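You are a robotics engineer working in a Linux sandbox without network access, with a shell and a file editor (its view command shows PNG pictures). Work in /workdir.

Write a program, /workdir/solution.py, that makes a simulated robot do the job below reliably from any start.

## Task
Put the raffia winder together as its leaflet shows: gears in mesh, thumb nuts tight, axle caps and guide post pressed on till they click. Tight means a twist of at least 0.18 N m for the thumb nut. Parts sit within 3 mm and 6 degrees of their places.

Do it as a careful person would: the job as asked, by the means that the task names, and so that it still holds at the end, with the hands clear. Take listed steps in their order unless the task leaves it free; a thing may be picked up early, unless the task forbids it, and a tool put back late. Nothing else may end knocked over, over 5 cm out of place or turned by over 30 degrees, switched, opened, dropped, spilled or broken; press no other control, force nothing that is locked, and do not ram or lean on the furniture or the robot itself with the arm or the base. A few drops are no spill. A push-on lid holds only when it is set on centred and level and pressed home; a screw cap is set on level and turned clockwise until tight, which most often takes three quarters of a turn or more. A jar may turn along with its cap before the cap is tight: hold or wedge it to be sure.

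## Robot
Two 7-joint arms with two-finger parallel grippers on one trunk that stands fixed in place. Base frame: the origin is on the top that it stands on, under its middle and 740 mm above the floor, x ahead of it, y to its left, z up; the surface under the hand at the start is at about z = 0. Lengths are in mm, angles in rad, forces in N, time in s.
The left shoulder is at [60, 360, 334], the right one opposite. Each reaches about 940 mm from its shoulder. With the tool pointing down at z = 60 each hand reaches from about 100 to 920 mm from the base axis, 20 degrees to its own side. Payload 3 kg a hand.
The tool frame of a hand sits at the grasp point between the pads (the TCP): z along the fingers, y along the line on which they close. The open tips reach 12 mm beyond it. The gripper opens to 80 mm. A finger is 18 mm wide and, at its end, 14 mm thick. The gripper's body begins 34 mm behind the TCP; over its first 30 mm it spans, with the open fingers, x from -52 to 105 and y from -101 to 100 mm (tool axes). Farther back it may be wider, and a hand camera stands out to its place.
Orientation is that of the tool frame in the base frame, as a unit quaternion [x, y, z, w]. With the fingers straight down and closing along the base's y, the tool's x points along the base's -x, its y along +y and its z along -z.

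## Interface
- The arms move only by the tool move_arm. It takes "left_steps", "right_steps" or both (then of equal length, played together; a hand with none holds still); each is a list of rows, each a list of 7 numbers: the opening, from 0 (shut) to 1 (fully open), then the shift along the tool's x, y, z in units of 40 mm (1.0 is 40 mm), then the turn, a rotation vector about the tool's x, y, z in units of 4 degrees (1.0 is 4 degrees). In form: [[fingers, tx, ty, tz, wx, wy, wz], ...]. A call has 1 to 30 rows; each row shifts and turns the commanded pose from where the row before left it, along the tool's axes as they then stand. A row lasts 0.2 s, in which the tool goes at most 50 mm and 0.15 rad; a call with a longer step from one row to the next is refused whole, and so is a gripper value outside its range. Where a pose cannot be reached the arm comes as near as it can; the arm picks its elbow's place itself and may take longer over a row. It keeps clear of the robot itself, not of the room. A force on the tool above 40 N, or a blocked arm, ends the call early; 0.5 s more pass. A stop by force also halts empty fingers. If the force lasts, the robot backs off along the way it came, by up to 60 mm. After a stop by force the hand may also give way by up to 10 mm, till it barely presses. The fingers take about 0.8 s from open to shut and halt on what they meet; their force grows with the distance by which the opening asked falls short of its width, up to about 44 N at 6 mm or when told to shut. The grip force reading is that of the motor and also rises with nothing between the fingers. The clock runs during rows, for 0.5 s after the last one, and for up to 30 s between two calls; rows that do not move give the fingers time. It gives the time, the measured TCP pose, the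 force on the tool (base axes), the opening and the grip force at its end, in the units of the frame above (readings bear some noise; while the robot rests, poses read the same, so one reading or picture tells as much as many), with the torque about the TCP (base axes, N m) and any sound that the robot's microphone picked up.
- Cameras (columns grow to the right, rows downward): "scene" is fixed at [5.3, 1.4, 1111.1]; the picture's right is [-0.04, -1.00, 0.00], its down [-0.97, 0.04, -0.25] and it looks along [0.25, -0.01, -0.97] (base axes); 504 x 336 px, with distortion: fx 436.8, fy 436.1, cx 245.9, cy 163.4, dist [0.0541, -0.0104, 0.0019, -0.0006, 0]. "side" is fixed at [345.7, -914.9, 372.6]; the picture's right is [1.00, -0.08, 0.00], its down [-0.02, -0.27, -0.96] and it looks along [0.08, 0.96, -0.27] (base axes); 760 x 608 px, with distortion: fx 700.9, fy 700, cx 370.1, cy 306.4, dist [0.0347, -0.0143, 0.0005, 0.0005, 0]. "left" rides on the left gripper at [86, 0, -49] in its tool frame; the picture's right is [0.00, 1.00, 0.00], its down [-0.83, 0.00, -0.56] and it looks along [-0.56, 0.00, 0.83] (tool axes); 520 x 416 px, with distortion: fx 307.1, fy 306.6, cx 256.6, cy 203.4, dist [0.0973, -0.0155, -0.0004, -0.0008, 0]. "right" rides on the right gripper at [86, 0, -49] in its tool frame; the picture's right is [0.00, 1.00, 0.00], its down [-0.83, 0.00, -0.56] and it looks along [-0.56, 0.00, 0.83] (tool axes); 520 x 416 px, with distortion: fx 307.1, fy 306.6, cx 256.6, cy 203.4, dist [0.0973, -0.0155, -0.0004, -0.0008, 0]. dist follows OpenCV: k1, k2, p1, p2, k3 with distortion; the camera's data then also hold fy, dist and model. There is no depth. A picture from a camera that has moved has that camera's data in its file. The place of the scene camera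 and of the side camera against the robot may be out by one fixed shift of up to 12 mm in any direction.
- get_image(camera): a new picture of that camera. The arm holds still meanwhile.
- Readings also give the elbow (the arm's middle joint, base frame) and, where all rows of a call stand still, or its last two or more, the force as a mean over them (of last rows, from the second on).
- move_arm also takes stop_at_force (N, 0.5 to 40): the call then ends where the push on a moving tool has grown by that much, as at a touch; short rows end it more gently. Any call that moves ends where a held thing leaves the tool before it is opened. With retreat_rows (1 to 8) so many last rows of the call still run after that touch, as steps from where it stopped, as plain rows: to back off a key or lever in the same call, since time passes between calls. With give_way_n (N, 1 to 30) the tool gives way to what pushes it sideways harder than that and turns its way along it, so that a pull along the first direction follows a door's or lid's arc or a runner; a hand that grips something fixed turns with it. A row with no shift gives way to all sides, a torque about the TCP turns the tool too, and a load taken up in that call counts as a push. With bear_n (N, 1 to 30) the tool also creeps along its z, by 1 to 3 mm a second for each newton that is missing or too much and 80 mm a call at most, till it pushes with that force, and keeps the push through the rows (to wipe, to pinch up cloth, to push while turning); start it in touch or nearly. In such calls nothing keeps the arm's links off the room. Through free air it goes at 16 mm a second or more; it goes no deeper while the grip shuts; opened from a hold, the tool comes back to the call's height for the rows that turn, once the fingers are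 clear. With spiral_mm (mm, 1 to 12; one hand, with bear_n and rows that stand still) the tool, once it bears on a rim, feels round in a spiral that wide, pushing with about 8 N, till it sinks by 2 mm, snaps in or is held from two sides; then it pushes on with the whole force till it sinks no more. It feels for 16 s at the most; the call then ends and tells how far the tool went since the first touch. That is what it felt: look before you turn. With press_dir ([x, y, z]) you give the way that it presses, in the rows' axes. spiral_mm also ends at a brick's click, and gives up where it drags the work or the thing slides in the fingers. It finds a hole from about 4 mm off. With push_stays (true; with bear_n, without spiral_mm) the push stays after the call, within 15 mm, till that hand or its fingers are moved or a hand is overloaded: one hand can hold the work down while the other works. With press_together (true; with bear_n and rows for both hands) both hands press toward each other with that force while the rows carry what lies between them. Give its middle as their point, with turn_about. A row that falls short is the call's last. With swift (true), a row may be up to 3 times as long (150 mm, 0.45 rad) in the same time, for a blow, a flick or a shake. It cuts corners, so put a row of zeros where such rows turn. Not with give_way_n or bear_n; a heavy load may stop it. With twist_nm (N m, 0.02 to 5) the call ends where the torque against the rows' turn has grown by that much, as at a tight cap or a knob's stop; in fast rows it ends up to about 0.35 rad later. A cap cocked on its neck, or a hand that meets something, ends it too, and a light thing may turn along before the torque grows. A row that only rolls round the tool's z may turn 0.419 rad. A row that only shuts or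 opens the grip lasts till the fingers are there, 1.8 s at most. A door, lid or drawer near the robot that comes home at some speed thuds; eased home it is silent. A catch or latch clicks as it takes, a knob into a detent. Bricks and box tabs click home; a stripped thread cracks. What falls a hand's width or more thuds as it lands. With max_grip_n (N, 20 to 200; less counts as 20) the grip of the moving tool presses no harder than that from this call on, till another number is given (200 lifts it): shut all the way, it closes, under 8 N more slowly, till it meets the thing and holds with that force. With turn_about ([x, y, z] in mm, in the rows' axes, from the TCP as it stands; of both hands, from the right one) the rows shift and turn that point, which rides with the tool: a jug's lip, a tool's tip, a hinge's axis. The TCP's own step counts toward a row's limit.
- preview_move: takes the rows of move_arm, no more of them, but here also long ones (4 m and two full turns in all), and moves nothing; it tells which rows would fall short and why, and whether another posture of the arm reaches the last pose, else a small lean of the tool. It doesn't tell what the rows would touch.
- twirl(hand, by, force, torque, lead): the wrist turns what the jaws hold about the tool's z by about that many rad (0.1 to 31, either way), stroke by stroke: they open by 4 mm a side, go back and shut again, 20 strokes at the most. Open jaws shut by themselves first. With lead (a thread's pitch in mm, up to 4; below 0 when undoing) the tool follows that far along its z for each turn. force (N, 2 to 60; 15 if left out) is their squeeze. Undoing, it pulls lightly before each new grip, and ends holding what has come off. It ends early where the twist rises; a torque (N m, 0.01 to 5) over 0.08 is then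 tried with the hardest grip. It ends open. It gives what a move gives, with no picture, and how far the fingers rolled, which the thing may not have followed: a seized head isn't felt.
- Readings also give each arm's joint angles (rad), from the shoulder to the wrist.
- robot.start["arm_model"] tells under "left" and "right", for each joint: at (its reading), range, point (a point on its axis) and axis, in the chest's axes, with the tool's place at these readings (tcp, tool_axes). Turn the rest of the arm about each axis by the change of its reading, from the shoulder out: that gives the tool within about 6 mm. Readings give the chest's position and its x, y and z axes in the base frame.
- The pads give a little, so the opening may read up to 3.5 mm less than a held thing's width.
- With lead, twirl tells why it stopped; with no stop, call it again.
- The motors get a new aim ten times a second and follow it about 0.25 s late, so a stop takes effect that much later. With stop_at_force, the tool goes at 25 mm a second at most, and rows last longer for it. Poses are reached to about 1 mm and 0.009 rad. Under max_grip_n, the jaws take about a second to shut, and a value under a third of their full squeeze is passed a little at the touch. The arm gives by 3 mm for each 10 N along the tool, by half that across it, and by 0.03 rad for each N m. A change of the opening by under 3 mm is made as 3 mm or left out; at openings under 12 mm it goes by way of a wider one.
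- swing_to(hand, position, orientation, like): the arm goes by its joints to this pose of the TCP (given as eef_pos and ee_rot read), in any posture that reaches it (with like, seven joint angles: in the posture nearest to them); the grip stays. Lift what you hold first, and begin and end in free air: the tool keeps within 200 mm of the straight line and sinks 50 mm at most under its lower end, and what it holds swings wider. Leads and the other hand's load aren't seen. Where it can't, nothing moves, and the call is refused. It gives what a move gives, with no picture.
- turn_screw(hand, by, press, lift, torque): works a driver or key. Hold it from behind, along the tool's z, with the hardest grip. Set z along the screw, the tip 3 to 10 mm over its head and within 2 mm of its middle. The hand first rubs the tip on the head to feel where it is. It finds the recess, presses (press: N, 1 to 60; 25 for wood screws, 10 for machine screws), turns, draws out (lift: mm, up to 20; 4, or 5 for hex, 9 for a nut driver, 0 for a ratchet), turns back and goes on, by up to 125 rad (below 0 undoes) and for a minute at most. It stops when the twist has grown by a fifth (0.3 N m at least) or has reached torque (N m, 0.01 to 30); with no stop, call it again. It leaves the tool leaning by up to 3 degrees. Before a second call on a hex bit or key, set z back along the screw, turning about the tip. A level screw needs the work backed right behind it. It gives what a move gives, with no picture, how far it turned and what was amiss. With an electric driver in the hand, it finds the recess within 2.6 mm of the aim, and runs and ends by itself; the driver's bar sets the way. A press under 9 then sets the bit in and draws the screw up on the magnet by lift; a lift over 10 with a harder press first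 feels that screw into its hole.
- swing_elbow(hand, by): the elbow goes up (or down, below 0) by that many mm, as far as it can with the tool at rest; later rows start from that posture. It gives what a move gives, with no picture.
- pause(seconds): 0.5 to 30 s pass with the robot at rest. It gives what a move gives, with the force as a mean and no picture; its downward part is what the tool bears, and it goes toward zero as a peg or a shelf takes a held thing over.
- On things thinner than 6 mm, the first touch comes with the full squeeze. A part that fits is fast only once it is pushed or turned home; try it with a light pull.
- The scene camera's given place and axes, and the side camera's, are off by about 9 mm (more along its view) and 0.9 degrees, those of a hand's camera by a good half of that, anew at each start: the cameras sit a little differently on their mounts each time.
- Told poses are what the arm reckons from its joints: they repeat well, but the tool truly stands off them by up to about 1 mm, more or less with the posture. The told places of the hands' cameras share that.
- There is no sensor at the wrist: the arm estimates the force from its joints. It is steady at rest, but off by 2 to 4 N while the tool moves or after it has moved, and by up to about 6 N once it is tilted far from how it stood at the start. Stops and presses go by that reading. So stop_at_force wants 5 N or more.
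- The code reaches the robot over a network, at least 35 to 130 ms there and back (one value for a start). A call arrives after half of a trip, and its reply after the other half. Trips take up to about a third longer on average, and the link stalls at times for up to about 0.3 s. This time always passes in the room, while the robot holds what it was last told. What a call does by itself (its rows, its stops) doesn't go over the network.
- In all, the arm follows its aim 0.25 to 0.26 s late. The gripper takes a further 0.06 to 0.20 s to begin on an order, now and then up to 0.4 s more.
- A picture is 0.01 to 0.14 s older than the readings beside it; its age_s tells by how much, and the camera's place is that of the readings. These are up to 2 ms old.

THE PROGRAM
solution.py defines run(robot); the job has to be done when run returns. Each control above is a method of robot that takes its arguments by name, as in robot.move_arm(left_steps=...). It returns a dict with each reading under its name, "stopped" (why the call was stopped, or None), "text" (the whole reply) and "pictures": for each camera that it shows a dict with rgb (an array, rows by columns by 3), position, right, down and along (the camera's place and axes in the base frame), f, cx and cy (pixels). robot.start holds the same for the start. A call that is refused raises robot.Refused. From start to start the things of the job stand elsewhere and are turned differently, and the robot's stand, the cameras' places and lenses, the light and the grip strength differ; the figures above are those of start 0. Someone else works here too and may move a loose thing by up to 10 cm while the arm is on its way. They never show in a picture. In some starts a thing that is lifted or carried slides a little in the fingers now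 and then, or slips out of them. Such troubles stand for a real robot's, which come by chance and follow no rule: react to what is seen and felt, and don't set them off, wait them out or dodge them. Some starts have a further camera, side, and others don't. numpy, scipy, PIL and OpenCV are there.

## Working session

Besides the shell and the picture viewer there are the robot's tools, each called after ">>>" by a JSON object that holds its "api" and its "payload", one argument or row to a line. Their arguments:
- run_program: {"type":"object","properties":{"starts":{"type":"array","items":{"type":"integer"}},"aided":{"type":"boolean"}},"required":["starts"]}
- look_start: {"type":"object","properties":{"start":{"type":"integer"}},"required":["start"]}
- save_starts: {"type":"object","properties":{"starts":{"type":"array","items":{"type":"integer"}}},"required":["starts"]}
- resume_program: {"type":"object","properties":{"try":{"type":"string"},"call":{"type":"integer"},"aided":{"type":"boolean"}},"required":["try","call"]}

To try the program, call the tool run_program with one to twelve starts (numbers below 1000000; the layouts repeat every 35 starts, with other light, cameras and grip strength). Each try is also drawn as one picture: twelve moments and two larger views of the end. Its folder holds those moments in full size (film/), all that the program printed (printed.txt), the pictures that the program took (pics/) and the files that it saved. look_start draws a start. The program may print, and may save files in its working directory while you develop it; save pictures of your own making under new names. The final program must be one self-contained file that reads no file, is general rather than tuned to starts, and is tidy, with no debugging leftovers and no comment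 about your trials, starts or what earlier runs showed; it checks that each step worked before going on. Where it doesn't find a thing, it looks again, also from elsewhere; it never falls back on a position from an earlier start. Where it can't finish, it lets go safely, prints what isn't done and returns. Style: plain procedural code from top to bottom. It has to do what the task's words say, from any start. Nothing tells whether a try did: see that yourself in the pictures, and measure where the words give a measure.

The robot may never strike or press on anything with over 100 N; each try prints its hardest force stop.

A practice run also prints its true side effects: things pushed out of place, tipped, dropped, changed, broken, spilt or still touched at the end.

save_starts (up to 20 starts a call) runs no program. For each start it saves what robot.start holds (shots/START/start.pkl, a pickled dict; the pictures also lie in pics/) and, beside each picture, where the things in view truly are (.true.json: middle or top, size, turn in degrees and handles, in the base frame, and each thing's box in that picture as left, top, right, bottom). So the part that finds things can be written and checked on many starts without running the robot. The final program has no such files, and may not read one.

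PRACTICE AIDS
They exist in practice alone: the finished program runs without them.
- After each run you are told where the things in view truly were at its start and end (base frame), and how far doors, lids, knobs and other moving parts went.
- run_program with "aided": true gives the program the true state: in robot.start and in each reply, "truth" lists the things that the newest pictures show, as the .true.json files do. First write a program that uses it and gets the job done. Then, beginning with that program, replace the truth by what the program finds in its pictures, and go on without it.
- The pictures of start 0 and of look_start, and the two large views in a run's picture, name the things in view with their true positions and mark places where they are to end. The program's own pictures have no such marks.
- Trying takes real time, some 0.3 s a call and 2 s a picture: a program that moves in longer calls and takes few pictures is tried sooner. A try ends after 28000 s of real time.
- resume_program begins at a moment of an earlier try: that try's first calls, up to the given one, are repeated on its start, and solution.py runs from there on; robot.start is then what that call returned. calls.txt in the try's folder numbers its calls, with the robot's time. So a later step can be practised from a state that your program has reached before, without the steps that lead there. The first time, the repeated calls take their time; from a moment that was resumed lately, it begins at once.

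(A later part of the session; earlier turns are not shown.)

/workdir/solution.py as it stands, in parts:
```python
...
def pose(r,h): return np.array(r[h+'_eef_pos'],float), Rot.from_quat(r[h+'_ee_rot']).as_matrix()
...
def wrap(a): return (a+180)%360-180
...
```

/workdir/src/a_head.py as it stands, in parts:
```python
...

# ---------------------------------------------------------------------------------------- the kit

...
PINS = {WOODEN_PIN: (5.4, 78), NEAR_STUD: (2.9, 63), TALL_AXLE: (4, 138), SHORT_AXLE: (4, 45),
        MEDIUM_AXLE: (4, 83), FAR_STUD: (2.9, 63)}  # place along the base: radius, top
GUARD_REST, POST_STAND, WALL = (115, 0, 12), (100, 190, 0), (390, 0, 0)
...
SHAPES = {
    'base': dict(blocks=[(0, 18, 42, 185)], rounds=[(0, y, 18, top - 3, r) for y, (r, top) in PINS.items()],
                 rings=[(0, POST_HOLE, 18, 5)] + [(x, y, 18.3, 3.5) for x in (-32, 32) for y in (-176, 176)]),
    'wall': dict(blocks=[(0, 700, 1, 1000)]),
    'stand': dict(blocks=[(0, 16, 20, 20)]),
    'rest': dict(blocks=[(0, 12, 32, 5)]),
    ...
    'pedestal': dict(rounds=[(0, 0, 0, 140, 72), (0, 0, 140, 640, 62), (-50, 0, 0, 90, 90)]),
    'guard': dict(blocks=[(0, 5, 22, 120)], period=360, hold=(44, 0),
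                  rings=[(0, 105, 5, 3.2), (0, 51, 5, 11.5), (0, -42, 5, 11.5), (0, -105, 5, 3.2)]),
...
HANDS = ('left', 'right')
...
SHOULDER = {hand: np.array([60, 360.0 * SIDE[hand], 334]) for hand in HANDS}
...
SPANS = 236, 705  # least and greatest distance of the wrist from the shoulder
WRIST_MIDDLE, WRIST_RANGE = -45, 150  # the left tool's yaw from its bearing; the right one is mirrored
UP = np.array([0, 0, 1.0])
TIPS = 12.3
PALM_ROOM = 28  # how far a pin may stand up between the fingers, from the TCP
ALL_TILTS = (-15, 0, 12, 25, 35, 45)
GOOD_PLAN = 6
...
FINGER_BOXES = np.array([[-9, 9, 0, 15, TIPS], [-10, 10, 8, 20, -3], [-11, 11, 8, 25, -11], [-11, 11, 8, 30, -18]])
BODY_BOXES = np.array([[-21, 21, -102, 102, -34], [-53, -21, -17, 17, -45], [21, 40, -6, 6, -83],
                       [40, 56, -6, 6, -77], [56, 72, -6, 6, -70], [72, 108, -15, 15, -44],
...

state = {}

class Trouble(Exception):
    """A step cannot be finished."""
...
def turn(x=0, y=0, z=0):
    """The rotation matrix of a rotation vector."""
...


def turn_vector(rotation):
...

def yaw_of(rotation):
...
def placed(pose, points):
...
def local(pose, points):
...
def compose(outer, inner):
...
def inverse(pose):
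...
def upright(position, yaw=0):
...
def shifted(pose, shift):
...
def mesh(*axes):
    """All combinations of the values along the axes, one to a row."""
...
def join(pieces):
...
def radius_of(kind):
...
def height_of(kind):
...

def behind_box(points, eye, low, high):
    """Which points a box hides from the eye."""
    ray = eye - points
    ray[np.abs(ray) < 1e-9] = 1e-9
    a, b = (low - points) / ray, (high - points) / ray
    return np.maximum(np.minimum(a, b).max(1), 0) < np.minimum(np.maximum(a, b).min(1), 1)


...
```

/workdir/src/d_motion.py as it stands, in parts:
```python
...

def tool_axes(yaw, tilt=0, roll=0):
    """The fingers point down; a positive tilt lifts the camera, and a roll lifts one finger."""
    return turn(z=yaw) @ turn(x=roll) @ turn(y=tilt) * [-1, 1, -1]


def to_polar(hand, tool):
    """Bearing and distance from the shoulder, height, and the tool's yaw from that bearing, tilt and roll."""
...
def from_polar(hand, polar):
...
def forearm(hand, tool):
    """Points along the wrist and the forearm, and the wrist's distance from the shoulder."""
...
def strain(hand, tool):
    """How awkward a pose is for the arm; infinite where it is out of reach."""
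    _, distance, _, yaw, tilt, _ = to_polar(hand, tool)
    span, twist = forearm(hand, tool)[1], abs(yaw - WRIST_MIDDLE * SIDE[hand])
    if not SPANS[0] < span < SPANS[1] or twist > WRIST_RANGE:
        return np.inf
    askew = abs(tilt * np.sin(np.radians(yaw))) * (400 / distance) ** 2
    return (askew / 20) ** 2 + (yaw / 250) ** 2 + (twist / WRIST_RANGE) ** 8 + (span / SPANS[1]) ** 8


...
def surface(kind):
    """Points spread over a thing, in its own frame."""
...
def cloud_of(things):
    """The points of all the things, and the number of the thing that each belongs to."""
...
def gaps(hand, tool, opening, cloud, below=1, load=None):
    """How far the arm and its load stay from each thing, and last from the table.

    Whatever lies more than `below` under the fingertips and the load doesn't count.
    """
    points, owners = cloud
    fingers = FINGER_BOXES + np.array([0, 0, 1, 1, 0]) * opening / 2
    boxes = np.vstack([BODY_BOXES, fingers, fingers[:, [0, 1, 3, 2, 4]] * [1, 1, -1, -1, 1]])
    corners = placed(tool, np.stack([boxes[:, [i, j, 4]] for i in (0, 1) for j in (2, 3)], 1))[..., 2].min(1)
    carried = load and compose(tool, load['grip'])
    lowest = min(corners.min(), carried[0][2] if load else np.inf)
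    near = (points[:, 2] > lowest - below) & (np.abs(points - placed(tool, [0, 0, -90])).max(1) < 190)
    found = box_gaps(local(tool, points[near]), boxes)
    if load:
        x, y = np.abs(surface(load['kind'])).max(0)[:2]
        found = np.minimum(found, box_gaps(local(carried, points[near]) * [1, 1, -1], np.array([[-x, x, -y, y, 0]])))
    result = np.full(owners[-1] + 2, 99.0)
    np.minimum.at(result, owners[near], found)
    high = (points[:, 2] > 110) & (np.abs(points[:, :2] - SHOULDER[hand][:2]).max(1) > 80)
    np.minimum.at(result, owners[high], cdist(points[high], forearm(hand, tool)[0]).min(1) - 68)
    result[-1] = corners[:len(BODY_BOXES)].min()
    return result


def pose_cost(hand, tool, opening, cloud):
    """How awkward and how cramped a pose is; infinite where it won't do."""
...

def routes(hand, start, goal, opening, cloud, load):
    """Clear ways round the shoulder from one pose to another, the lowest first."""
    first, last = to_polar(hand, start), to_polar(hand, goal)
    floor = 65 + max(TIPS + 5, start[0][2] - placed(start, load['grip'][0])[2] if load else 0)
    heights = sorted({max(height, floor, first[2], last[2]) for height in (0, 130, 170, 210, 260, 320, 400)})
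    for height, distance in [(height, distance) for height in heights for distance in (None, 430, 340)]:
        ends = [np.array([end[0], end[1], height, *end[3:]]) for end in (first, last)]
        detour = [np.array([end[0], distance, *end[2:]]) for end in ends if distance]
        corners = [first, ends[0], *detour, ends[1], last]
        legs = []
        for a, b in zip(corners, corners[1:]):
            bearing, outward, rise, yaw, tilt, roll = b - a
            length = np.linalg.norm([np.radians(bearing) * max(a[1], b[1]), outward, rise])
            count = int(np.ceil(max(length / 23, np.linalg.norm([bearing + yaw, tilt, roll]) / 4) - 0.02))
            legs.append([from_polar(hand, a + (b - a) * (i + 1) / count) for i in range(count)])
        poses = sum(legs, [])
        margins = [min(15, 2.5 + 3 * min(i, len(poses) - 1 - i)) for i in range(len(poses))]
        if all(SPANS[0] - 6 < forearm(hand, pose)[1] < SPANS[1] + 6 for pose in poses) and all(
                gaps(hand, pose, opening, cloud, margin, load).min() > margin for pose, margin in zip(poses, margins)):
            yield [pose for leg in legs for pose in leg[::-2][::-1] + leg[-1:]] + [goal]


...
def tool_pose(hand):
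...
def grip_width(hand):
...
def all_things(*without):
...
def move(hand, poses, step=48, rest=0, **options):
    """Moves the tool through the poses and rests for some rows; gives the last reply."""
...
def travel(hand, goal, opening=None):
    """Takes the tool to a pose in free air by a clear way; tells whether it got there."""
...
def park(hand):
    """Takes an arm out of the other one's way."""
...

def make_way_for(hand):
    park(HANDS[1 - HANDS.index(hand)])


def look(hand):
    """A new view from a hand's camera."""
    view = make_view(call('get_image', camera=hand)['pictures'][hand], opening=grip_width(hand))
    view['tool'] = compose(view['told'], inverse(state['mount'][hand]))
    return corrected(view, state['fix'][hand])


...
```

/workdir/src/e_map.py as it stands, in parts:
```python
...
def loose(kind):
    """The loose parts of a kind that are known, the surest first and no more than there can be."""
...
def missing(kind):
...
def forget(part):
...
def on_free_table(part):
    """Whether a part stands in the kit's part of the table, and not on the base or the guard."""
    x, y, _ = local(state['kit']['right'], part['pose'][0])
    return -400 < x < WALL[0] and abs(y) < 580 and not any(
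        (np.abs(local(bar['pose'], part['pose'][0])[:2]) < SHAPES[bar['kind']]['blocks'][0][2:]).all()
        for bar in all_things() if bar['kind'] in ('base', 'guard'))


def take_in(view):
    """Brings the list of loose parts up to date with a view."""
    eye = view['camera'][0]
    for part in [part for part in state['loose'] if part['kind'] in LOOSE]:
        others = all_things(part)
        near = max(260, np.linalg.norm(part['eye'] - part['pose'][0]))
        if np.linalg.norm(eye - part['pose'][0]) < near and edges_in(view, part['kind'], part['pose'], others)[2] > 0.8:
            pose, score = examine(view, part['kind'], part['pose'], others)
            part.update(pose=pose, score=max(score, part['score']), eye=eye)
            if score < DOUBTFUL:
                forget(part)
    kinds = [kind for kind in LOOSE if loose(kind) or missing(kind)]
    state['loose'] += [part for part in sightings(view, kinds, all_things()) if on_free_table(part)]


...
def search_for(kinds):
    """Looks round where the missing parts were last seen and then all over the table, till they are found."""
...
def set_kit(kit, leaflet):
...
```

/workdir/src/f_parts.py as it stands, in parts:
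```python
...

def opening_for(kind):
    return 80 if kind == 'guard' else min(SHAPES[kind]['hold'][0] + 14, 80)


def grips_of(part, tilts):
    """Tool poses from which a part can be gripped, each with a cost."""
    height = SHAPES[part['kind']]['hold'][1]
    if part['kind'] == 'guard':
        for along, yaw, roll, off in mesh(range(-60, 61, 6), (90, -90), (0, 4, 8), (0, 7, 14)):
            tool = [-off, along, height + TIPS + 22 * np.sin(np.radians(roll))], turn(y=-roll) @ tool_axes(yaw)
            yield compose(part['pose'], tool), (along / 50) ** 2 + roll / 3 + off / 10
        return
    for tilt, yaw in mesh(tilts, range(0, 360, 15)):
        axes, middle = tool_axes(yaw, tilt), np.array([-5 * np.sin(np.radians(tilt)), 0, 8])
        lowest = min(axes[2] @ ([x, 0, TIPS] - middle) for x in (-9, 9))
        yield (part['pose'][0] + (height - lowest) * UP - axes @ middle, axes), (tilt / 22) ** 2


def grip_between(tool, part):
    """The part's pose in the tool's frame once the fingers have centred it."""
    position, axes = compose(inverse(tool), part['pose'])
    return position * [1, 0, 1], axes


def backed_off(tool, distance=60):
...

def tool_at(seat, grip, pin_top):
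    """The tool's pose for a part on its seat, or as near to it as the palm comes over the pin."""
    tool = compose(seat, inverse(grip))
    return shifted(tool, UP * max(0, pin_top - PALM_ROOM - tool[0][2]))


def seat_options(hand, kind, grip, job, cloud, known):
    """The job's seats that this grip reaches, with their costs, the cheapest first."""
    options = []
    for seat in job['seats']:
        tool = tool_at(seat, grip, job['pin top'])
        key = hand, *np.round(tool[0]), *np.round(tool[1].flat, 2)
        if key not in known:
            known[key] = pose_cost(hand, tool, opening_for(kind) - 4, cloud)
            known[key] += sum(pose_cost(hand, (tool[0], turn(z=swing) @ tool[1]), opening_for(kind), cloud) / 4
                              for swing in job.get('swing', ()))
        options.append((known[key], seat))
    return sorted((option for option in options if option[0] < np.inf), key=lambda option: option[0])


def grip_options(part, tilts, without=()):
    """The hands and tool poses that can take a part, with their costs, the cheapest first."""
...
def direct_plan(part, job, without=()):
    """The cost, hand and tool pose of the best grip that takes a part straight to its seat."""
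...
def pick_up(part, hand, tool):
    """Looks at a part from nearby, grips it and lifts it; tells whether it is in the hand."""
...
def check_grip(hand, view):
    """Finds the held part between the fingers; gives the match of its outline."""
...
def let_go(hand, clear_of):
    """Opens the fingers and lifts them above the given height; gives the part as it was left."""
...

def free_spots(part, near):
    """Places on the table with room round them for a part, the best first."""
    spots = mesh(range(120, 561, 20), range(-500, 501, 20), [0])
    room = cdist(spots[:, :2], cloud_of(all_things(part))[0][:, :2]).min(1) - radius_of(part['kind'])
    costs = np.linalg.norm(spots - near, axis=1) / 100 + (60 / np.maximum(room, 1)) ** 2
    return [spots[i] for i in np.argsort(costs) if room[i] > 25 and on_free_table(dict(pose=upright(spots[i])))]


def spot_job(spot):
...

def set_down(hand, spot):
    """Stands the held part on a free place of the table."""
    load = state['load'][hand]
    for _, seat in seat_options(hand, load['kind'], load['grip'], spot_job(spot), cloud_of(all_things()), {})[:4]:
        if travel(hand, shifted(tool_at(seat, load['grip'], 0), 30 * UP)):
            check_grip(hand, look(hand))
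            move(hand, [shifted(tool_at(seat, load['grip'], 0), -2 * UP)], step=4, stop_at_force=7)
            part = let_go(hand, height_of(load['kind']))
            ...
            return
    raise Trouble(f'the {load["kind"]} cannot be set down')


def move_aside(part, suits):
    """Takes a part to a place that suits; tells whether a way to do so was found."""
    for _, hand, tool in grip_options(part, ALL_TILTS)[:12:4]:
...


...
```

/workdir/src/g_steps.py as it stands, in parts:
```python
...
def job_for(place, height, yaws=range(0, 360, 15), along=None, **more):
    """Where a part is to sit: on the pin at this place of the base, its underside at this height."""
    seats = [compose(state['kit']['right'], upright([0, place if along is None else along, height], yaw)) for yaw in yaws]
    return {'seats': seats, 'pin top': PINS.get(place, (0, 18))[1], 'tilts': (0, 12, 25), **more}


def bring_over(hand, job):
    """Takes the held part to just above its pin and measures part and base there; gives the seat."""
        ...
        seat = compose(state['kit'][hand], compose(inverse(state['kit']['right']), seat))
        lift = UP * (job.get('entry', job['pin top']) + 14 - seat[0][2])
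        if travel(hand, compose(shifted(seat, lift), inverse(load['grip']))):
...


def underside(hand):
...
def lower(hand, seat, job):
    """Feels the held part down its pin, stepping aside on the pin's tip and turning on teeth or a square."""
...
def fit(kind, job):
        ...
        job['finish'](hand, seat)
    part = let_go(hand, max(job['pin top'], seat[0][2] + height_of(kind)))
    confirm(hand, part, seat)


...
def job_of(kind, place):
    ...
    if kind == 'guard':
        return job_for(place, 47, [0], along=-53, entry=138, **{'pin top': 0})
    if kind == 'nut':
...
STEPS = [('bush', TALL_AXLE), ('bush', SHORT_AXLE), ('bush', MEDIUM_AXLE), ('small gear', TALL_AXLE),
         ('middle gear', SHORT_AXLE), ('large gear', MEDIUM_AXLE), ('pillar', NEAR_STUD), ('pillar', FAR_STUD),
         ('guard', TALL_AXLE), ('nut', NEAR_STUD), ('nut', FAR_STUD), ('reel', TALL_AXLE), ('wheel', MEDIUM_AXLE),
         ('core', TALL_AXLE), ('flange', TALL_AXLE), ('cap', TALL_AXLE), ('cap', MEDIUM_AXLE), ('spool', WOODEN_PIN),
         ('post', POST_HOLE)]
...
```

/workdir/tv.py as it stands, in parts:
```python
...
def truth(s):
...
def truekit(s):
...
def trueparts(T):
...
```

View /workdir/v/a.png

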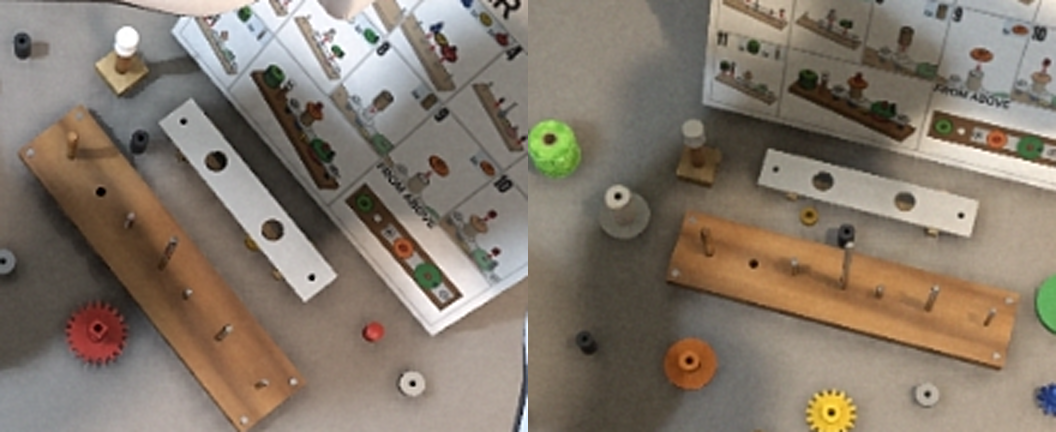

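```bash
cd /workdir && python - <<'E'
def sub(f,old,new,cnt=1):
    s=open('src/'+f).read(); assert old in s,(f,old); open('src/'+f,'w').write(s.replace(old,new) if cnt==0 else s.replace(old,new,cnt))
def between(f,a,b,new):
    s=open('src/'+f).read(); i=s.index(a); j=s.index(b,i) if b else len(s); open('src/'+f,'w').write(s[:i]+new+s[j:])
open('ed.py','w').write('''def sub(f,old,new):
    s=open('/workdir/src/'+f).read(); assert old in s,(f,old); open('/workdir/src/'+f,'w').write(s.replace(old,new))
def between(f,a,b,new):
    s=open('/workdir/src/'+f).read(); i=s.index(a); j=s.index(b,i) if b else len(s); open('/workdir/src/'+f,'w').write(s[:i]+new+s[j:])
''')
between('a_head.py','BODY_BOXES =','state = {}','''BODY_BOXES = np.array([[-21, 21, -94, 94, -34], [-21, 21, -102, 102, -44], [-53, -21, -17, 17, -45],
                       [21, 40, -6, 6, -83], [40, 56, -6, 6, -77], [56, 72, -6, 6, -70], [72, 108, -15, 15, -44],
                       [-26, 26, -102, 102, -90], [-45, 45, -45, 45, -100], [-70, 70, -70, 70, -125]], float)

''')
sub('a_head.py','def behind_box(','''def beside(kind, pose, points):
    """How far the points lie beside a thing, seen from above."""
    seen = np.abs(local(pose, points)[..., :2])
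    if kind in ('base', 'guard'):
        return np.linalg.norm(np.maximum(seen - SHAPES[kind]['blocks'][0][2:], 0), axis=-1)
    return np.maximum(np.linalg.norm(seen, axis=-1) - radius_of(kind), 0)


def behind_box(''')
between('d_motion.py',"        x, y = np.abs(surface(load['kind']))","    result = np.full","""        under = np.maximum(carried[0][2] - points[near, 2], 0)
        found = np.minimum(found, np.hypot(beside(load['kind'], carried, points[near]), under))
""")
sub('d_motion.py',"""    if not SPANS[0] < span < SPANS[1] or twist > WRIST_RANGE:
        return np.inf""","""    crowding = 230 / np.linalg.norm((tool[0] - SHOULDER[other_hand(hand)])[:2])
    if not SPANS[0] < span < SPANS[1] or twist > WRIST_RANGE or crowding > 1:
        return np.inf""")
sub('d_motion.py',"(twist / WRIST_RANGE) ** 8 + (span / SPANS[1]) ** 8","(twist / WRIST_RANGE) ** 8 + 2 * (span / SPANS[1]) ** 8 + crowding ** 8")
sub('d_motion.py',"def tool_axes(",'''def other_hand(hand):
    return HANDS[1 - HANDS.index(hand)]


def tool_axes(''')
between('d_motion.py',"def make_way_for","def look(","")
for f in ('d_motion.py','f_parts.py'): sub(f,"make_way_for(hand)","park(other_hand(hand))")
between('d_motion.py',"def routes(","# ------",'''def leg_between(hand, first, last):
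    """Closely spaced poses on an arc round the shoulder."""
    bearing, outward, rise, yaw, tilt, roll = last - first
    length = np.linalg.norm([np.radians(bearing) * max(first[1], last[1]), outward, rise])
    count = int(np.ceil(max(length / 23, np.linalg.norm([bearing + yaw, tilt, roll]) / 4) - 0.02))
    return [from_polar(hand, first + (last - first) * (i + 1) / count) for i in range(count)]


def routes(hand, start, goal, opening, cloud, load):
    """Clear ways from one pose up, across and down to another, the lowest first."""
    first, last = to_polar(hand, start), to_polar(hand, goal)
    floor = 65 + max(TIPS + 5, start[0][2] - placed(start, load['grip'][0])[2] if load else 0)
    heights = sorted({max(height, floor, first[2], last[2]) for height in (0, 130, 170, 210, 260, 320, 400)})
    for margin, height, distance in itertools.product((15, 4), heights, (None, 430, 340)):
        ends = [np.array([end[0], end[1], height, *end[3:]]) for end in (first, last)]
        detour = [np.array([end[0], distance, *end[2:]]) for end in ends if distance]
        corners = [first, ends[0], *detour, ends[1], last]
        legs = [leg_between(hand, a, b) for a, b in zip(corners, corners[1:])]
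        checks = [(pose, margin) for leg in legs[1:-1] for pose in leg] + [(pose, 2) for pose in legs[0] + legs[-1]]
        if all(SPANS[0] - 6 < forearm(hand, pose)[1] < SPANS[1] + 6 for pose, _ in checks) and all(
                gaps(hand, pose, opening, cloud, room, load).min() > room for pose, room in checks):
            yield [pose for leg in legs for pose in leg[::-2][::-1] + leg[-1:]] + [goal]


''')
between('e_map.py',"    return -400 < x < WALL[0]","def take_in","""    return -400 < x < WALL[0] and abs(y) < 580 and all(
        beside(bar['kind'], bar['pose'], part['pose'][0]) for bar in all_things(part) if bar['kind'] in ('base', 'guard'))


""")
between('f_parts.py',"def opening_for","def grip_between",'''def opening_for(kind):
    return 80 if kind == 'guard' else min(SHAPES[kind]['hold'][0] + 12, 80)


def grips_of(part, tilts):
    """Tool poses from which a part can be gripped, each with a cost."""
    height = SHAPES[part['kind']]['hold'][1]
    if part['kind'] == 'guard':
        rolls = (0, 4, 8) if part['pose'][0][2] > 10 else (0,)
        for along, yaw, roll, off in mesh(range(-42, 43, 7), (90, -90), rolls, (0, 8, 15)):
            tool = [-off, along, height + TIPS - 22 * np.sin(np.radians(roll))], turn(y=-roll) @ tool_axes(yaw)
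            yield compose(part['pose'], tool), (along / 40) ** 2 + roll / 4 + off / 15
        return
    for (tilt, off), yaw in itertools.product([(tilt, 0) for tilt in tilts] + [(0, -4), (0, 4)], range(0, 360, 15)):
        axes, middle = tool_axes(yaw, tilt), np.array([off - 5 * np.sin(np.radians(tilt)), 0, 8])
        lowest = min(axes[2] @ ([x, 0, TIPS] - middle) for x in (-9, 9))
        yield (part['pose'][0] + (height - lowest) * UP - axes @ middle, axes), (tilt / 22) ** 2 + abs(off) / 4


''')
between('f_parts.py',"def tool_at","def seat_options",'''def tool_at(seat, grip, lowest=0):
    """The tool's pose for a part on its seat, or above that if the tool may go no lower."""
    tool = compose(seat, inverse(grip))
    return shifted(tool, UP * max(0, lowest - tool[0][2]))


''')
sub('f_parts.py',"tool_at(seat, grip, job['pin top'])","tool_at(seat, grip, job['lowest'])")
sub('f_parts.py',"load['grip'], 0)","load['grip'])")
between('f_parts.py',"def free_spots","def set_down",'''def spot_job(kind, spot, cloud):
    """The job of standing a part on a place of the table, turned any way that leaves room round it."""
    seats = [upright(spot, yaw) for yaw in range(0, 360, 15)]
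    return dict(seats=[seat for seat in seats if beside(kind, seat, cloud[0]).min() > 20], lowest=0)


def best_spot(part, hand, grip, toward, cost_after):
    """The cost and the job of standing a part on the free place that best suits what is to come."""
    kind, cloud = part['kind'], cloud_of(all_things(part))
    spots = mesh(range(120, 561, 20), range(-500, 501, 20), [0])
    room = cdist(spots[:, :2], cloud[0][:, :2]).min(1)
    detour = cdist(spots, [part['pose'][0], toward]).sum(1) / 250
    options = []
    for i in np.argsort(detour + (70 / room) ** 2):
        if len(options) < 12 and room[i] > 40 and on_free_table(dict(pose=upright(spots[i]))) and all(
                np.linalg.norm(spots[i] - job['seats'][0][0]) > 55 for _, job in options):
            job = spot_job(kind, spots[i], cloud)
            for cost, seat in seat_options(hand, kind, grip, job, cloud, {})[:1]:
                options.append((detour[i] / 2 + cost + cost_after(dict(part, pose=seat)), job))
    return min(options, key=lambda option: option[0], default=(np.inf, None))


''')
between('f_parts.py',"def set_down","    raise Trouble(f'the {load[\"kind\"]} cannot be set down",'''def set_down(hand, job):
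    """Stands the held part on a free place of the table."""
    load = state['load'][hand]
    for _, seat in seat_options(hand, load['kind'], load['grip'], job, cloud_of(all_things()), {})[:4]:
        if travel(hand, shifted(tool_at(seat, load['grip']), 30 * UP)):
            check_grip(hand, look(hand))
            move(hand, [shifted(tool_at(seat, load['grip']), -2 * UP)], step=4, stop_at_force=7)
            part = let_go(hand, height_of(load['kind']))
            state['loose'].append(dict(part, pose=upright(part['pose'][0] * [1, 1, 0], yaw_of(part['pose'][1]))))
            return
''')
between('f_parts.py',"def move_aside",None,'''def aside_plan(part, toward, cost_after):
    """The cost, hand, tool pose and job of the best way to stand a part elsewhere on the table."""
    options, best = grip_options(part, ALL_TILTS), (np.inf, None, None, None)
    for hand in HANDS:
        for cost, _, tool in [option for option in options if option[1] == hand][:1]:
            if cost + 3 < best[0]:
                spot_cost, job = best_spot(part, hand, grip_between(tool, part), toward, cost_after)
                best = min(best, (cost + spot_cost, hand, tool, job), key=lambda plan: plan[0])
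    return best


def clear_away(part, place):
    """The plan that takes a part well away from a place."""
    return aside_plan(part, part['pose'][0], lambda moved: (90 / (beside(moved['kind'], moved['pose'], place) + 1)) ** 4)


def next_move(kind, job):
    """The part to pick up next for a job, the hand, its pose, and the job of setting it down on the way, if any.

    A part that no grip takes straight to its seat goes by way of the table; one that is hemmed in is freed first.
    """
    plans = [(*direct_plan(part, job), None, part) for part in loose(kind)]
    for part in loose(kind):
        if min(plan[0] for plan in plans) > GOOD_PLAN:
            plans.append((*aside_plan(part, job['seats'][0][0], lambda moved: direct_plan(moved, job, [part])[0]), part))
    for part in loose(kind):
        for other in state['loose']:
            if min(plan[0] for plan in plans) > 2 * GOOD_PLAN and other is not part and other['kind'] != 'post' and \\
                    beside(other['kind'], other['pose'], part['pose'][0]) < 110:
                for freed, _, _ in grip_options(part, ALL_TILTS, [other])[:1]:
                    cost, *plan = clear_away(other, part['pose'][0])
                    plans.append((cost + freed + 3, *plan, other))
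    cost, hand, tool, aside, part = min(plans, key=lambda plan: plan[0])
    if cost == np.inf:
        raise Trouble(f'the {kind} cannot be gripped')
    return part, hand, tool, aside


def fetch(kind, job):
    """Gets a part into a hand, in a grip that suits its seat; gives the hand."""
    for _ in range(10):
        if not loose(kind):
            search_for([kind])
        if not loose(kind):
            raise Trouble(f'no {kind} is to be seen')
        part, hand, tool, aside = next_move(kind, job)
        if pick_up(part, hand, tool):
            if not aside:
                return hand
            set_down(hand, aside)
    raise Trouble(f'the {kind} does not stay in the fingers')
''')
between('g_steps.py',"    return {'seats'","def bring_over","""    top = PINS[place][1] if place in PINS else 18
    return {'seats': seats, 'tip': top, 'entry': top, 'lowest': top - PALM_ROOM, 'tilts': (0, 12, 25), **more}


""")
sub('g_steps.py',"(job.get('entry', job['pin top']) + 14","(job['tip'] + 14")
sub('g_steps.py',"job.get('entry', job['pin top'])","job['entry']")
sub('g_steps.py',"grip, job['pin top'])","grip, job['lowest'])")
sub('g_steps.py',"max(job['pin top'],","max(job['tip'],")
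sub('g_steps.py',"entry=138, **{'pin top': 0})","entry=68, lowest=66)")
sub('a_head.py',"hold=(44, 0)","hold=(44, 1)")
E
cat > sim.py <<'E'
# offline planner check on the true layouts
from tv import *
def setup(s):
    k=truekit(s)
    state.clear()
    state.update({'fitted': [], 'last seen': {}, 'no good': [],'load': dict.fromkeys(HANDS), 'parked': dict.fromkeys(HANDS, False)})
    set_kit(k,compose(k,upright([float(os.environ.get('LX',170)),0,0])))
    P=[dict(p,score=1,eye=UP) for p in trueparts(truth(s)) if p['kind']!='guard']
    state['loose']+=P
def describe(h,t): 
    c=to_polar(h,t);return f'{h[0]}{c[1]:.0f} y{c[3]:.0f}'+(f' t{c[4]:.0f}' if abs(c[4])>1 else '')+(f' ro{c[5]:.0f}' if abs(c[5])>1 else '')
def simulate(s,verbose=False):
    setup(s);out=[];t0=time.time();cur={}
    for kind,place in STEPS:
        if not loose(kind):
            if 'gear' in kind: state['fitted'].append(dict(kind=kind,pose=job_for(place,28)['seats'][0]))
            continue
        job=job_of(kind,place);note=''
        try:
            for it in range(4):
                part,hand,tool,aside=next_move(kind,job)
                grip=grip_between(tool,part);forget(part);k=part['kind']
                j=aside or job
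                c,seat=seat_options(hand,k,grip,j,cloud_of(all_things()),{})[0]
                goal=compose(shifted(seat,UP*(30 if aside else job['tip']+14-seat[0][2])),inverse(grip))
                way=next(routes(hand,backed_off(tool),goal,SHAPES[k]['hold'][0],cloud_of(all_things()),dict(kind=k,grip=grip)),None)
                if not aside: break
                note+=f' via[{k} {describe(hand,tool)} > {describe(hand,goal)} d{np.linalg.norm(seat[0]-part["pose"][0]):.0f}{"" if way else " NOROUTE"}]'
                state['loose'].append(dict(part,pose=seat))
            else: raise Trouble('loop')
        except Trouble as e:
            part=loose(kind)[0]
            out.append(f'{kind} FAIL {e} {local(state["kit"]["left"],part["pose"][0])[:2].round()} {note}');forget(part);state['fitted'].append(dict(kind=kind,pose=job['seats'][0]));continue
        cost=pose_cost(hand,tool,opening_for(kind),cloud_of(all_things()))+c
        line_=f'{kind} {cost:.1f} {describe(hand,tool)} -> {describe(hand,tool_at(seat,grip,job["lowest"]))}'+(f' H {max(p[0][2] for p in way):.0f}' if way else ' NOROUTE')+note
        if verbose or cost>4.5 or not way: out.append(line_)
        elif note: out.append(kind+note)
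        state['fitted'].append(dict(kind=kind,pose=seat))
    print(s,f'{time.time()-t0:.0f}s',('\n   ' if verbose else ' | ').join(out),flush=True)
if __name__=='__main__':
    for s in sys.argv[2:]: simulate(int(s),sys.argv[1]=='v')
E
export OMP_NUM_THREADS=1 OPENBLAS_NUM_THREADS=1; python sim.py v 0; (python sim.py q $(seq 1 17) > /tmp/a.txt &  python sim.py q $(seq 18 34) > /tmp/b.txt; wait); cat /tmp/a.txt /tmp/b.txt | cut -c1-500
```

```text
0 24s bush 0.9 l288 y-0 t12 -> l441 y3 t12 H 170
   bush 2.2 l576 y-2 t12 -> l468 y-80 t12 H 130
   bush 2.2 l699 y-21 -> l508 y3 H 130
   small gear 1.6 l620 y24 -> l440 y-3 H 210 via[small gear r174 y-1 t45 > r264 y-0 t45 d145]
   middle gear 1.8 r315 y-12 t12 -> r502 y181 t12 H 210
   large gear 1.1 r438 y1 -> r463 y15 H 130
   pillar 0.8 r412 y-16 -> r577 y4 H 130 via[pillar l166 y2 t45 > l338 y7 t45 d178]
   pillar 0.8 r393 y90 -> r421 y51 H 130 via[pillar l135 y-4 t45 > l358 y7 t45 d283]
   guard 3.8 r577 y48 ro-4 -> r463 y44 ro-4 H 170
   nut 0.8 r355 y40 -> r577 y13 H 170
   nut 0.5 r475 y-37 -> r421 y24 H 130
   reel 1.1 l428 y-43 -> l440 y-8 H 210
   wheel 0.5 r330 y-39 -> r463 y70 H 130
   core 1.5 l376 y35 -> l440 y-3 H 210 via[core l145 y5 t45 > l379 y-2 t45 d241]
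   flange 1.1 r546 y32 -> r533 y-1 H 210
   spool 0.4 l345 y-10 -> l357 y-6 H 170 via[spool l142 y-1 t45 > l348 y6 t45 d221]
   post 0.3 l438 y14 -> l380 y-29 H 170
1 38s small gear via[core l511 y-11 > l420 y40 d148] via[small gear r154 y-1 t45 > r326 y-2 t45 d300] | middle gear via[middle gear r203 y37 t35 > r253 y3 t35 d106] | pillar via[pillar r657 y45 t25 > r366 y-2 t25 d532] | guard via[guard r424 y64 ro-4 > r386 y12 ro-4 d307] | wheel via[wheel r213 y-21 t35 > r370 y4 t35 d171]
2 37s bush via[bush l146 y1 t45 > l283 y-1 t45 d207] | bush 7.8 l522 y-124 -> l592 y-3 H 170 | nut via[nut l562 y50 > l439 y18 d124] | nut via[nut r257 y6 t25 > r331 y0 t25 d82]
3 28s bush via[small gear l644 y26 > l502 y41 d149] via[bush r171 y-9 t35 > r298 y2 t35 d234] | middle gear via[middle gear r227 y-5 t25 > r325 y-6 t25 d112] | pillar via[core l519 y-11 > l483 y15 d125] via[pillar r169 y-2 t45 > r281 y-7 t45 d290] | guard via[guard r440 y79 ro-4 > r478 y125 ro-4 d245]
4 14s large gear via[large gear r180 y-3 t35 > r283 y1 t35 d153]
5 19s nut via[nut l553 y-134 t-15 > l349 y3 t-15 d225 NOROUTE] | nut via[nut r216 y-5 t25 > r344 y-14 t25 d294]
6 13s bush via[guard l511 y-59 ro8 > l351 y-36 ro8 d321] | pillar via[pillar l191 y-8 t35 > l253 y1 t35 d299]
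7 54s bush via[pillar l462 y1 > l305 y-8 d182 NOROUTE] via[bush r460 y83 t-15 > r499 y-5 t-15 d188] | middle gear via[middle gear l220 y8 t25 > l288 y10 t25 d104] | large gear via[large gear r191 y59 t45 > r411 y6 t45 d253 NOROUTE] | nut via[nut l433 y-73 t35 > l244 y3 t35 d295 NOROUTE] | nut via[nut r166 y2 t45 > r411 y1 t45 d262]
8 38s bush via[bush r224 y1 t25 > r271 y6 t25 d48] | bush via[guard l614 y-45 ro4 > l319 y-35 ro4 d348 NOROUTE] | middle gear via[middle gear r177 y1 t35 > r258 y-7 t35 d89] | pillar via[pillar l196 y-4 t35 > l328 y10 t35 d167] | nut via[nut l489 y25 > l431 y16 d60] | nut via[nut r293 y11 t12 > r336 y-6 t12 d56] | reel via[reel l183 y2 t35 > l315 y-2 t35 d236]
9 16s small gear via[small gear r171 y-6 t45 > r306 y2 t45 d215] | core via[core l207 y-5 t35 > l315 y0 t35 d112]
10 31s large gear via[large gear r137 y2 t45 > r316 y3 t45 d182] | nut via[nut r298 y6 t12 > r323 y3 t12 d26] | nut via[nut l803 y12 t-15 > l475 y-9 t-15 d329] | reel via[reel l156 y-2 t45 > l308 y-2 t45 d152]
11 12s large gear 2.5 r221 y15 t25 -> r370 y170 t25 NOROUTE via[large gear r165 y6 t45 > r223 y5 t45 d180]
12 28s pillar via[pillar l618 y99 t35 > l433 y-5 t35 d540 NOROUTE] | nut via[nut l724 y-20 > l468 y29 d255] | nut via[nut r258 y0 t25 > r342 y2 t25 d105] | core via[core l158 y-3 t45 > l379 y-0 t45 d241]
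13 28s bush via[bush l211 y-2 t35 > l415 y-3 t35 d237] | large gear via[large gear r137 y5 t45 > r352 y5 t45 d265] | pillar via[pillar l517 y-106 t35 > l407 y-0 t35 d340] | nut via[nut r291 y7 t12 > r332 y-2 t12 d43] | flange via[flange l204 y5 t35 > l325 y0 t35 d121]
14 22s bush via[bush r222 y2 t25 > r381 y-4 t25 d173] | large gear via[large gear r134 y-5 t45 > r281 y-3 t45 d162] | reel via[reel l201 y-3 t35 > l280 y-2 t35 d351]
15 24s small gear via[small gear r184 y-1 t35 > r391 y7 t35 d283] | pillar via[pillar r214 y7 t35 > r333 y0 t35 d120] | nut via[nut r260 y187 t-15 > r379 y-1 t-15 d137] | wheel via[wheel r145 y2 t45 > r334 y3 t45 d268]
16 24s middle gear via[middle gear r207 y-17 t35 > r387 y-3 t35 d194] | nut via[nut l502 y-29 > l449 y29 d79] | nut via[nut r174 y-5 t35 > r246 y5 t35 d143] | reel via[reel l152 y3 t45 > l397 y3 t45 d246]
17 21s bush via[guard l569 y-51 ro8 > l449 y8 ro8 d338] | small gear via[small gear r181 y5 t35 > r345 y-3 t35 d171] | pillar via[reel l240 y2 t25 > l299 y-4 t25 d63] via[pillar l165 y-5 t45 > l396 y0 t45 d232]
18 16s nut via[nut r177 y4 t35 > r323 y-3 t35 d150] | reel via[reel l150 y1 t45 > l408 y1 t45 d277]
19 18s middle gear via[middle gear r194 y3 t35 > r325 y-4 t35 d141] | large gear via[large gear r179 y3 t35 > r283 y6 t35 d198] | flange via[flange l200 y-4 t35 > l360 y-5 t35 d164]
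20 13s small gear via[small gear r190 y-6 t35 > r257 y-3 t35 d159] | reel FAIL the reel cannot be gripped [-229.  299.] 
21 27s bush via[nut l704 y-19 > l439 y24 d270] via[bush r168 y-16 t45 > r326 y1 t45 d219] | middle gear via[middle gear r203 y-2 t35 > r325 y1 t35 d155] | large gear via[large gear r155 y1 t45 > r283 y5 t45 d278] | pillar via[pillar l200 y3 t35 > l434 y4 t35 d319] | nut via[nut r199 y0 t35 > r303 y-2 t35 d131]
22 22s bush via[bush r171 y-3 t35 > r395 y-10 t35 d237] | pillar via[pillar r162 y1 t45 > r377 y-1 t45 d215] | guard via[guard l659 y-35 ro4 > l366 y-62 ro4 d305] | nut via[nut l564 y43 t12 > l399 y12 t12 d165]
23 35s bush via[bush r444 y126 > r299 y30 d208 NOROUTE] | bush FAIL the bush cannot be gripped [114. 144.]  | middle gear via[middle gear r149 y-4 t45 > r286 y-1 t45 d235] | nut via[nut r204 y6 t35 > r323 y4 t35 d195] | wheel via[wheel r138 y6 t45 > r324 y2 t45 d219] | spool via[spool l161 y-3 t45 > l326 y4 t45 d169]
24 25s bush via[core l248 y10 t25 > l318 y-1 t25 d103] via[bush l150 y5 t45 > l383 y5 t45 d276] | large gear via[large gear r225 y-70 t45 > r298 y0 t45 d127] | reel via[reel l181 y-7 t45 > l281 y-3 t45 d133]
25 19s middle gear via[middle gear r262 y169 t-15 > r348 y-6 t-15 d203 NOROUTE] | large gear via[large gear r152 y3 t45 > r334 y-6 t45 d185] | nut via[nut r182 y-2 t35 > r270 y-22 t35 d108]
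26 13s spool via[spool l160 y-2 t45 > l281 y-6 t45 d136]
27 20s small gear via[small gear r212 y-6 t35 > r302 y-5 t35 d107] | core via[core l145 y-0 t45 > l397 y6 t45 d255]
28 26s bush via[reel l273 y3 t12 > l332 y6 t12 d156] via[bush l162 y4 t45 > l402 y4 t45 d372] | bush via[guard l548 y-52 ro4 > l515 y21 ro4 d298] | flange via[flange l195 y-6 t35 > l298 y-1 t35 d140]
29 14s large gear via[large gear r187 y-3 t35 > r285 y4 t35 d122]
30 16s small gear via[small gear l204 y-5 t35 > l346 y7 t35 d348] | nut via[nut r145 y-5 t45 > r331 y-3 t45 d213]
31 22s bush via[guard l614 y-45 ro4 > l424 y41 ro4 d301] | large gear via[large gear r147 y0 t45 > r284 y7 t45 d270] | wheel via[wheel r214 y6 t25 > r324 y-5 t25 d171] | core via[core l205 y-6 t35 > l401 y4 t35 d216]
32 17s nut via[nut r183 y-0 t35 > r342 y6 t35 d209] | flange via[flange l170 y-2 t45 > l282 y6 t45 d188]
33 20s middle gear via[middle gear r175 y-2 t35 > r271 y-3 t35 d103] | nut via[nut r164 y7 t45 > r329 y0 t45 d178] | reel via[reel l202 y-4 t35 > l325 y0 t35 d220] | core via[core l164 y-3 t45 > l379 y-7 t45 d306]
34 12s large gear via[large gear r168 y-2 t45 > r358 y-7 t45 d205]<string>:1092: RuntimeWarning: divide by zero encountered in divide
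```

```bash
cd /workdir && cat > dev.py <<'E'


# DEV ONLY
import pickle, base64, traceback, time
np.set_printoptions(suppress=True, precision=1, linewidth=200)
DEV = dict(n=0, log=[], tag='', cpu=0)
NAME={'brass bush':'bush','hand wheel':'wheel','card core':'core','top flange':'flange','small raffia spool':'spool','thumb nut':'nut','gear guard':'guard'}
def say(*a): print(f'[{DEV["n"]}]', *a)
def _wrap(name, after=None, before=None):
    f = globals().get(name)
    if f is None: return
    def g(*a, **k):
        pre = before(*a, **k) if before else None
        r = f(*a, **k)
        if after: after(r, pre, *a, **k)
        return r
    globals()[name] = g
def _truth(kind, near):
    T = DEV.get('truth') or []
    T = T['things'] if isinstance(T, dict) else T
    L = [x for x in T if NAME.get(x['name'], x['name']) == kind]
    if not L: return None
    x = min(L, key=lambda x: np.linalg.norm(np.array(x['centre']) - near))
    return x
def _err(kind, pose):
    x = _truth(kind, pose[0])
    if x is None: return ''
    c = placed(pose, [0, 0, height_of(kind) / 2])
    s = f'err {c - np.array(x["centre"])} tilt {x["tilt"]}'
    if 'period' in SHAPES[kind]:
        s += f' yawerr {wrap(yaw_of(pose[1]) - x["yaw"] - (11.25 if kind == "middle gear" else 90 if kind == "guard" else 0), 360 / SHAPES[kind].get("teeth", 2 if kind=="guard" else 4)):.1f}'
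    return s
def _call(r, pre, control, **k):
    DEV['n'] += 1
    if control == 'get_image':
        DEV['truth'] = r.get('truth')
        DEV['log'].append(dict(name=f'{DEV["n"]} {DEV["tag"]}', hand=k['camera'], pic=r['pictures'][k['camera']], truth=r.get('truth'),
                               r={a: b for a, b in state['reading'].items() if a != 'pictures'},
                               state=pickle.dumps({a: b for a, b in state.items() if a not in ('robot', 'reading')})))
    elif control == 'preview_move':
        if 'every row' not in r['text']: say('PREVIEW', r['text'][:160].replace('\n', ' '))
    else:
        extra = [l for l in r['text'].split('\n') if not l.startswith(('left_', 'right_', 't:', 'chest', 'left joints', 'right joints', 'stop', 'truth'))]
        h = k.get('hand') or ('left' if 'left_steps' in k else 'right')
        if r['stopped'] or extra or DEV.get('verbose'):
            say(' ', control[:5], h[0], tool_pose(h)[0], 'F', np.array(r[h + '_force']), 'Mz', r[h + '_moment'][2], 'w', r[h + '_grip_width'], '|', (r['stopped'] or '')[11:95], '|', ' '.join(extra)[:300])
        if abs(r[h + '_joint angles'][2]) > 0.9 and abs(DEV.get('q3' + h, 0)) <= 0.9: say('ELBOW', h, np.array(r[h + '_joint angles']), r[h + '_elbow'])
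        DEV['q3' + h] = r[h + '_joint angles'][2]
def _d(h, t):
    c = to_polar(h, t); return f'{h[0]}{c[1]:.0f} y{c[3]:.0f} t{c[4]:.0f} ro{c[5]:.0f}'
_wrap('call', _call)
_wrap('pick_up', lambda r, pre, part, hand, tool: say('pick', part['kind'], part['pose'][0], _d(hand, tool), 'score', round(part['score'], 2), r, 'w', grip_width(hand), _err(part['kind'], part['pose'])))
def _cg(r, pre, hand, view):
    load = state['load'][hand]
    if not load: return
    say('grip', np.round(r, 2), 'moved', load['grip'][0] - pre[0], turn_vector(load['grip'][1] @ pre[1].T), _err(load['kind'], compose(view['tool'], load['grip'])))
_wrap('check_grip', _cg, lambda hand, view: state['load'][hand]['grip'])
_wrap('bring_over', lambda r, pre, hand, job: say('over', _d(hand, tool_pose(hand)), 'seat', r[0], 'shift', (r[0] - job['seats'][0][0])))
_wrap('lower', lambda r, pre, hand, seat, job: say('lowered to', round(underside(hand), 1), 'off', (placed(tool_pose(hand), state['load'][hand]['grip'][0]) - seat[0])[:2]))
def _conf(r, pre, hand, part, seat, *a):
    if state['fitted'] and state['fitted'][-1]['kind'] == part['kind']:
        p = state['fitted'][-1]
        say('confirm', r, p['pose'][0] - seat[0], 'yaw', round(yaw_of(p['pose'][1]), 1), round(yaw_of(part['pose'][1]), 1), 'score', round(p.get('score', 0), 2), _err(p['kind'], p['pose']))
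    else: say('confirm', r)
_wrap('confirm', _conf)
_wrap('set_down', lambda r, pre, hand, job: say('set down', state['loose'][-1]['pose'][0]))
_wrap('search_for', None, lambda kinds: say('search', [k for k in kinds if missing(k) > 0], [(p['kind'], round(p['score'], 2)) for p in state['loose'] if p['score'] < SURE]))
_wrap('calibrate_hand', lambda r, pre, hand, kit: say('calib', hand, r[0], r[1][0], round(yaw_of(r[1][1]), 2), len(r[2])))
_wrap('survey', lambda r, pre: say('survey', 'leaflet', [local(state['kit']['right'], f['pose'][0]) for f in state['fixed'] if f['kind'] == 'leaflet'], ' '.join(f'{p["kind"]}:{p["score"]:.2f}' for p in state['loose'])))
def _save(i):
    pickle.dump(dict({a: b for a, b in state.items() if a not in ('robot', 'reading')}, n=DEV['n'], i=i), open(f'state_{i}.pkl', 'wb'))
def _fit_before(kind, *a):
    i = len(state['fitted']); _save(i); DEV['tag'] = kind
    say('=====', i, kind, 't', state['reading']['t'])
    if i >= UNTIL: raise KeyboardInterrupt
_wrap('fit', None, _fit_before)
_run = run
def run(robot):
    global survey, STEPS
    if RESUME:
        saved = pickle.loads(base64.b64decode(RESUME))
        DEV['n'] = saved.pop('n'); STEPS = STEPS[saved.pop('i'):]
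        survey = lambda: state.update(saved)
        def _begin(robot): state.update(robot=robot, reading=robot.start)
        globals()['begin'] = _begin
    try:
        _run(robot)
    except KeyboardInterrupt:
        pass
    except Exception:
        print(traceback.format_exc()[-1500:])
    finally:
        say('end t', state['reading']['t'], 'cpu', round(time.process_time()))
        pickle.dump(DEV['log'], open('log.pkl', 'wb'))
E
cat > mk.py <<'E'
# python mk.py [until] [run_dir step] ; extra.py is appended when present and EXTRA=1
import sys,os,base64,pickle
src=''.join(open('src/'+f).read() for f in sorted(os.listdir('src')) if f.endswith('.py'))
if sys.argv[1:2]==['final']: open('solution.py','w').write(src); sys.exit()
until=int(sys.argv[1]) if len(sys.argv)>1 else 99
res=''
if len(sys.argv)>3:
    b=open(f'runs/{sys.argv[2]}/state_{sys.argv[3]}.pkl','rb').read();res=base64.b64encode(b).decode();print('resume at call',pickle.loads(b)['n'])
extra=open('extra.py').read() if os.environ.get('EXTRA') else ''
open('solution.py','w').write(src+extra+open('dev.py').read()+f'\nUNTIL={until}\nRESUME={res!r}\n'+("DEV['verbose']=1\n" if os.environ.get('V') else ''))
E
sed -i 's/room = cdist(spots\[:, :2\], cloud\[0\]\[:, :2\]).min(1)/room = cdist(spots[:, :2], cloud[0][:, :2]).min(1) + 1/' src/f_parts.py
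python mk.py 9; python -m py_compile solution.py; wc -l solution.py
```

```text
1401 solution.py
```

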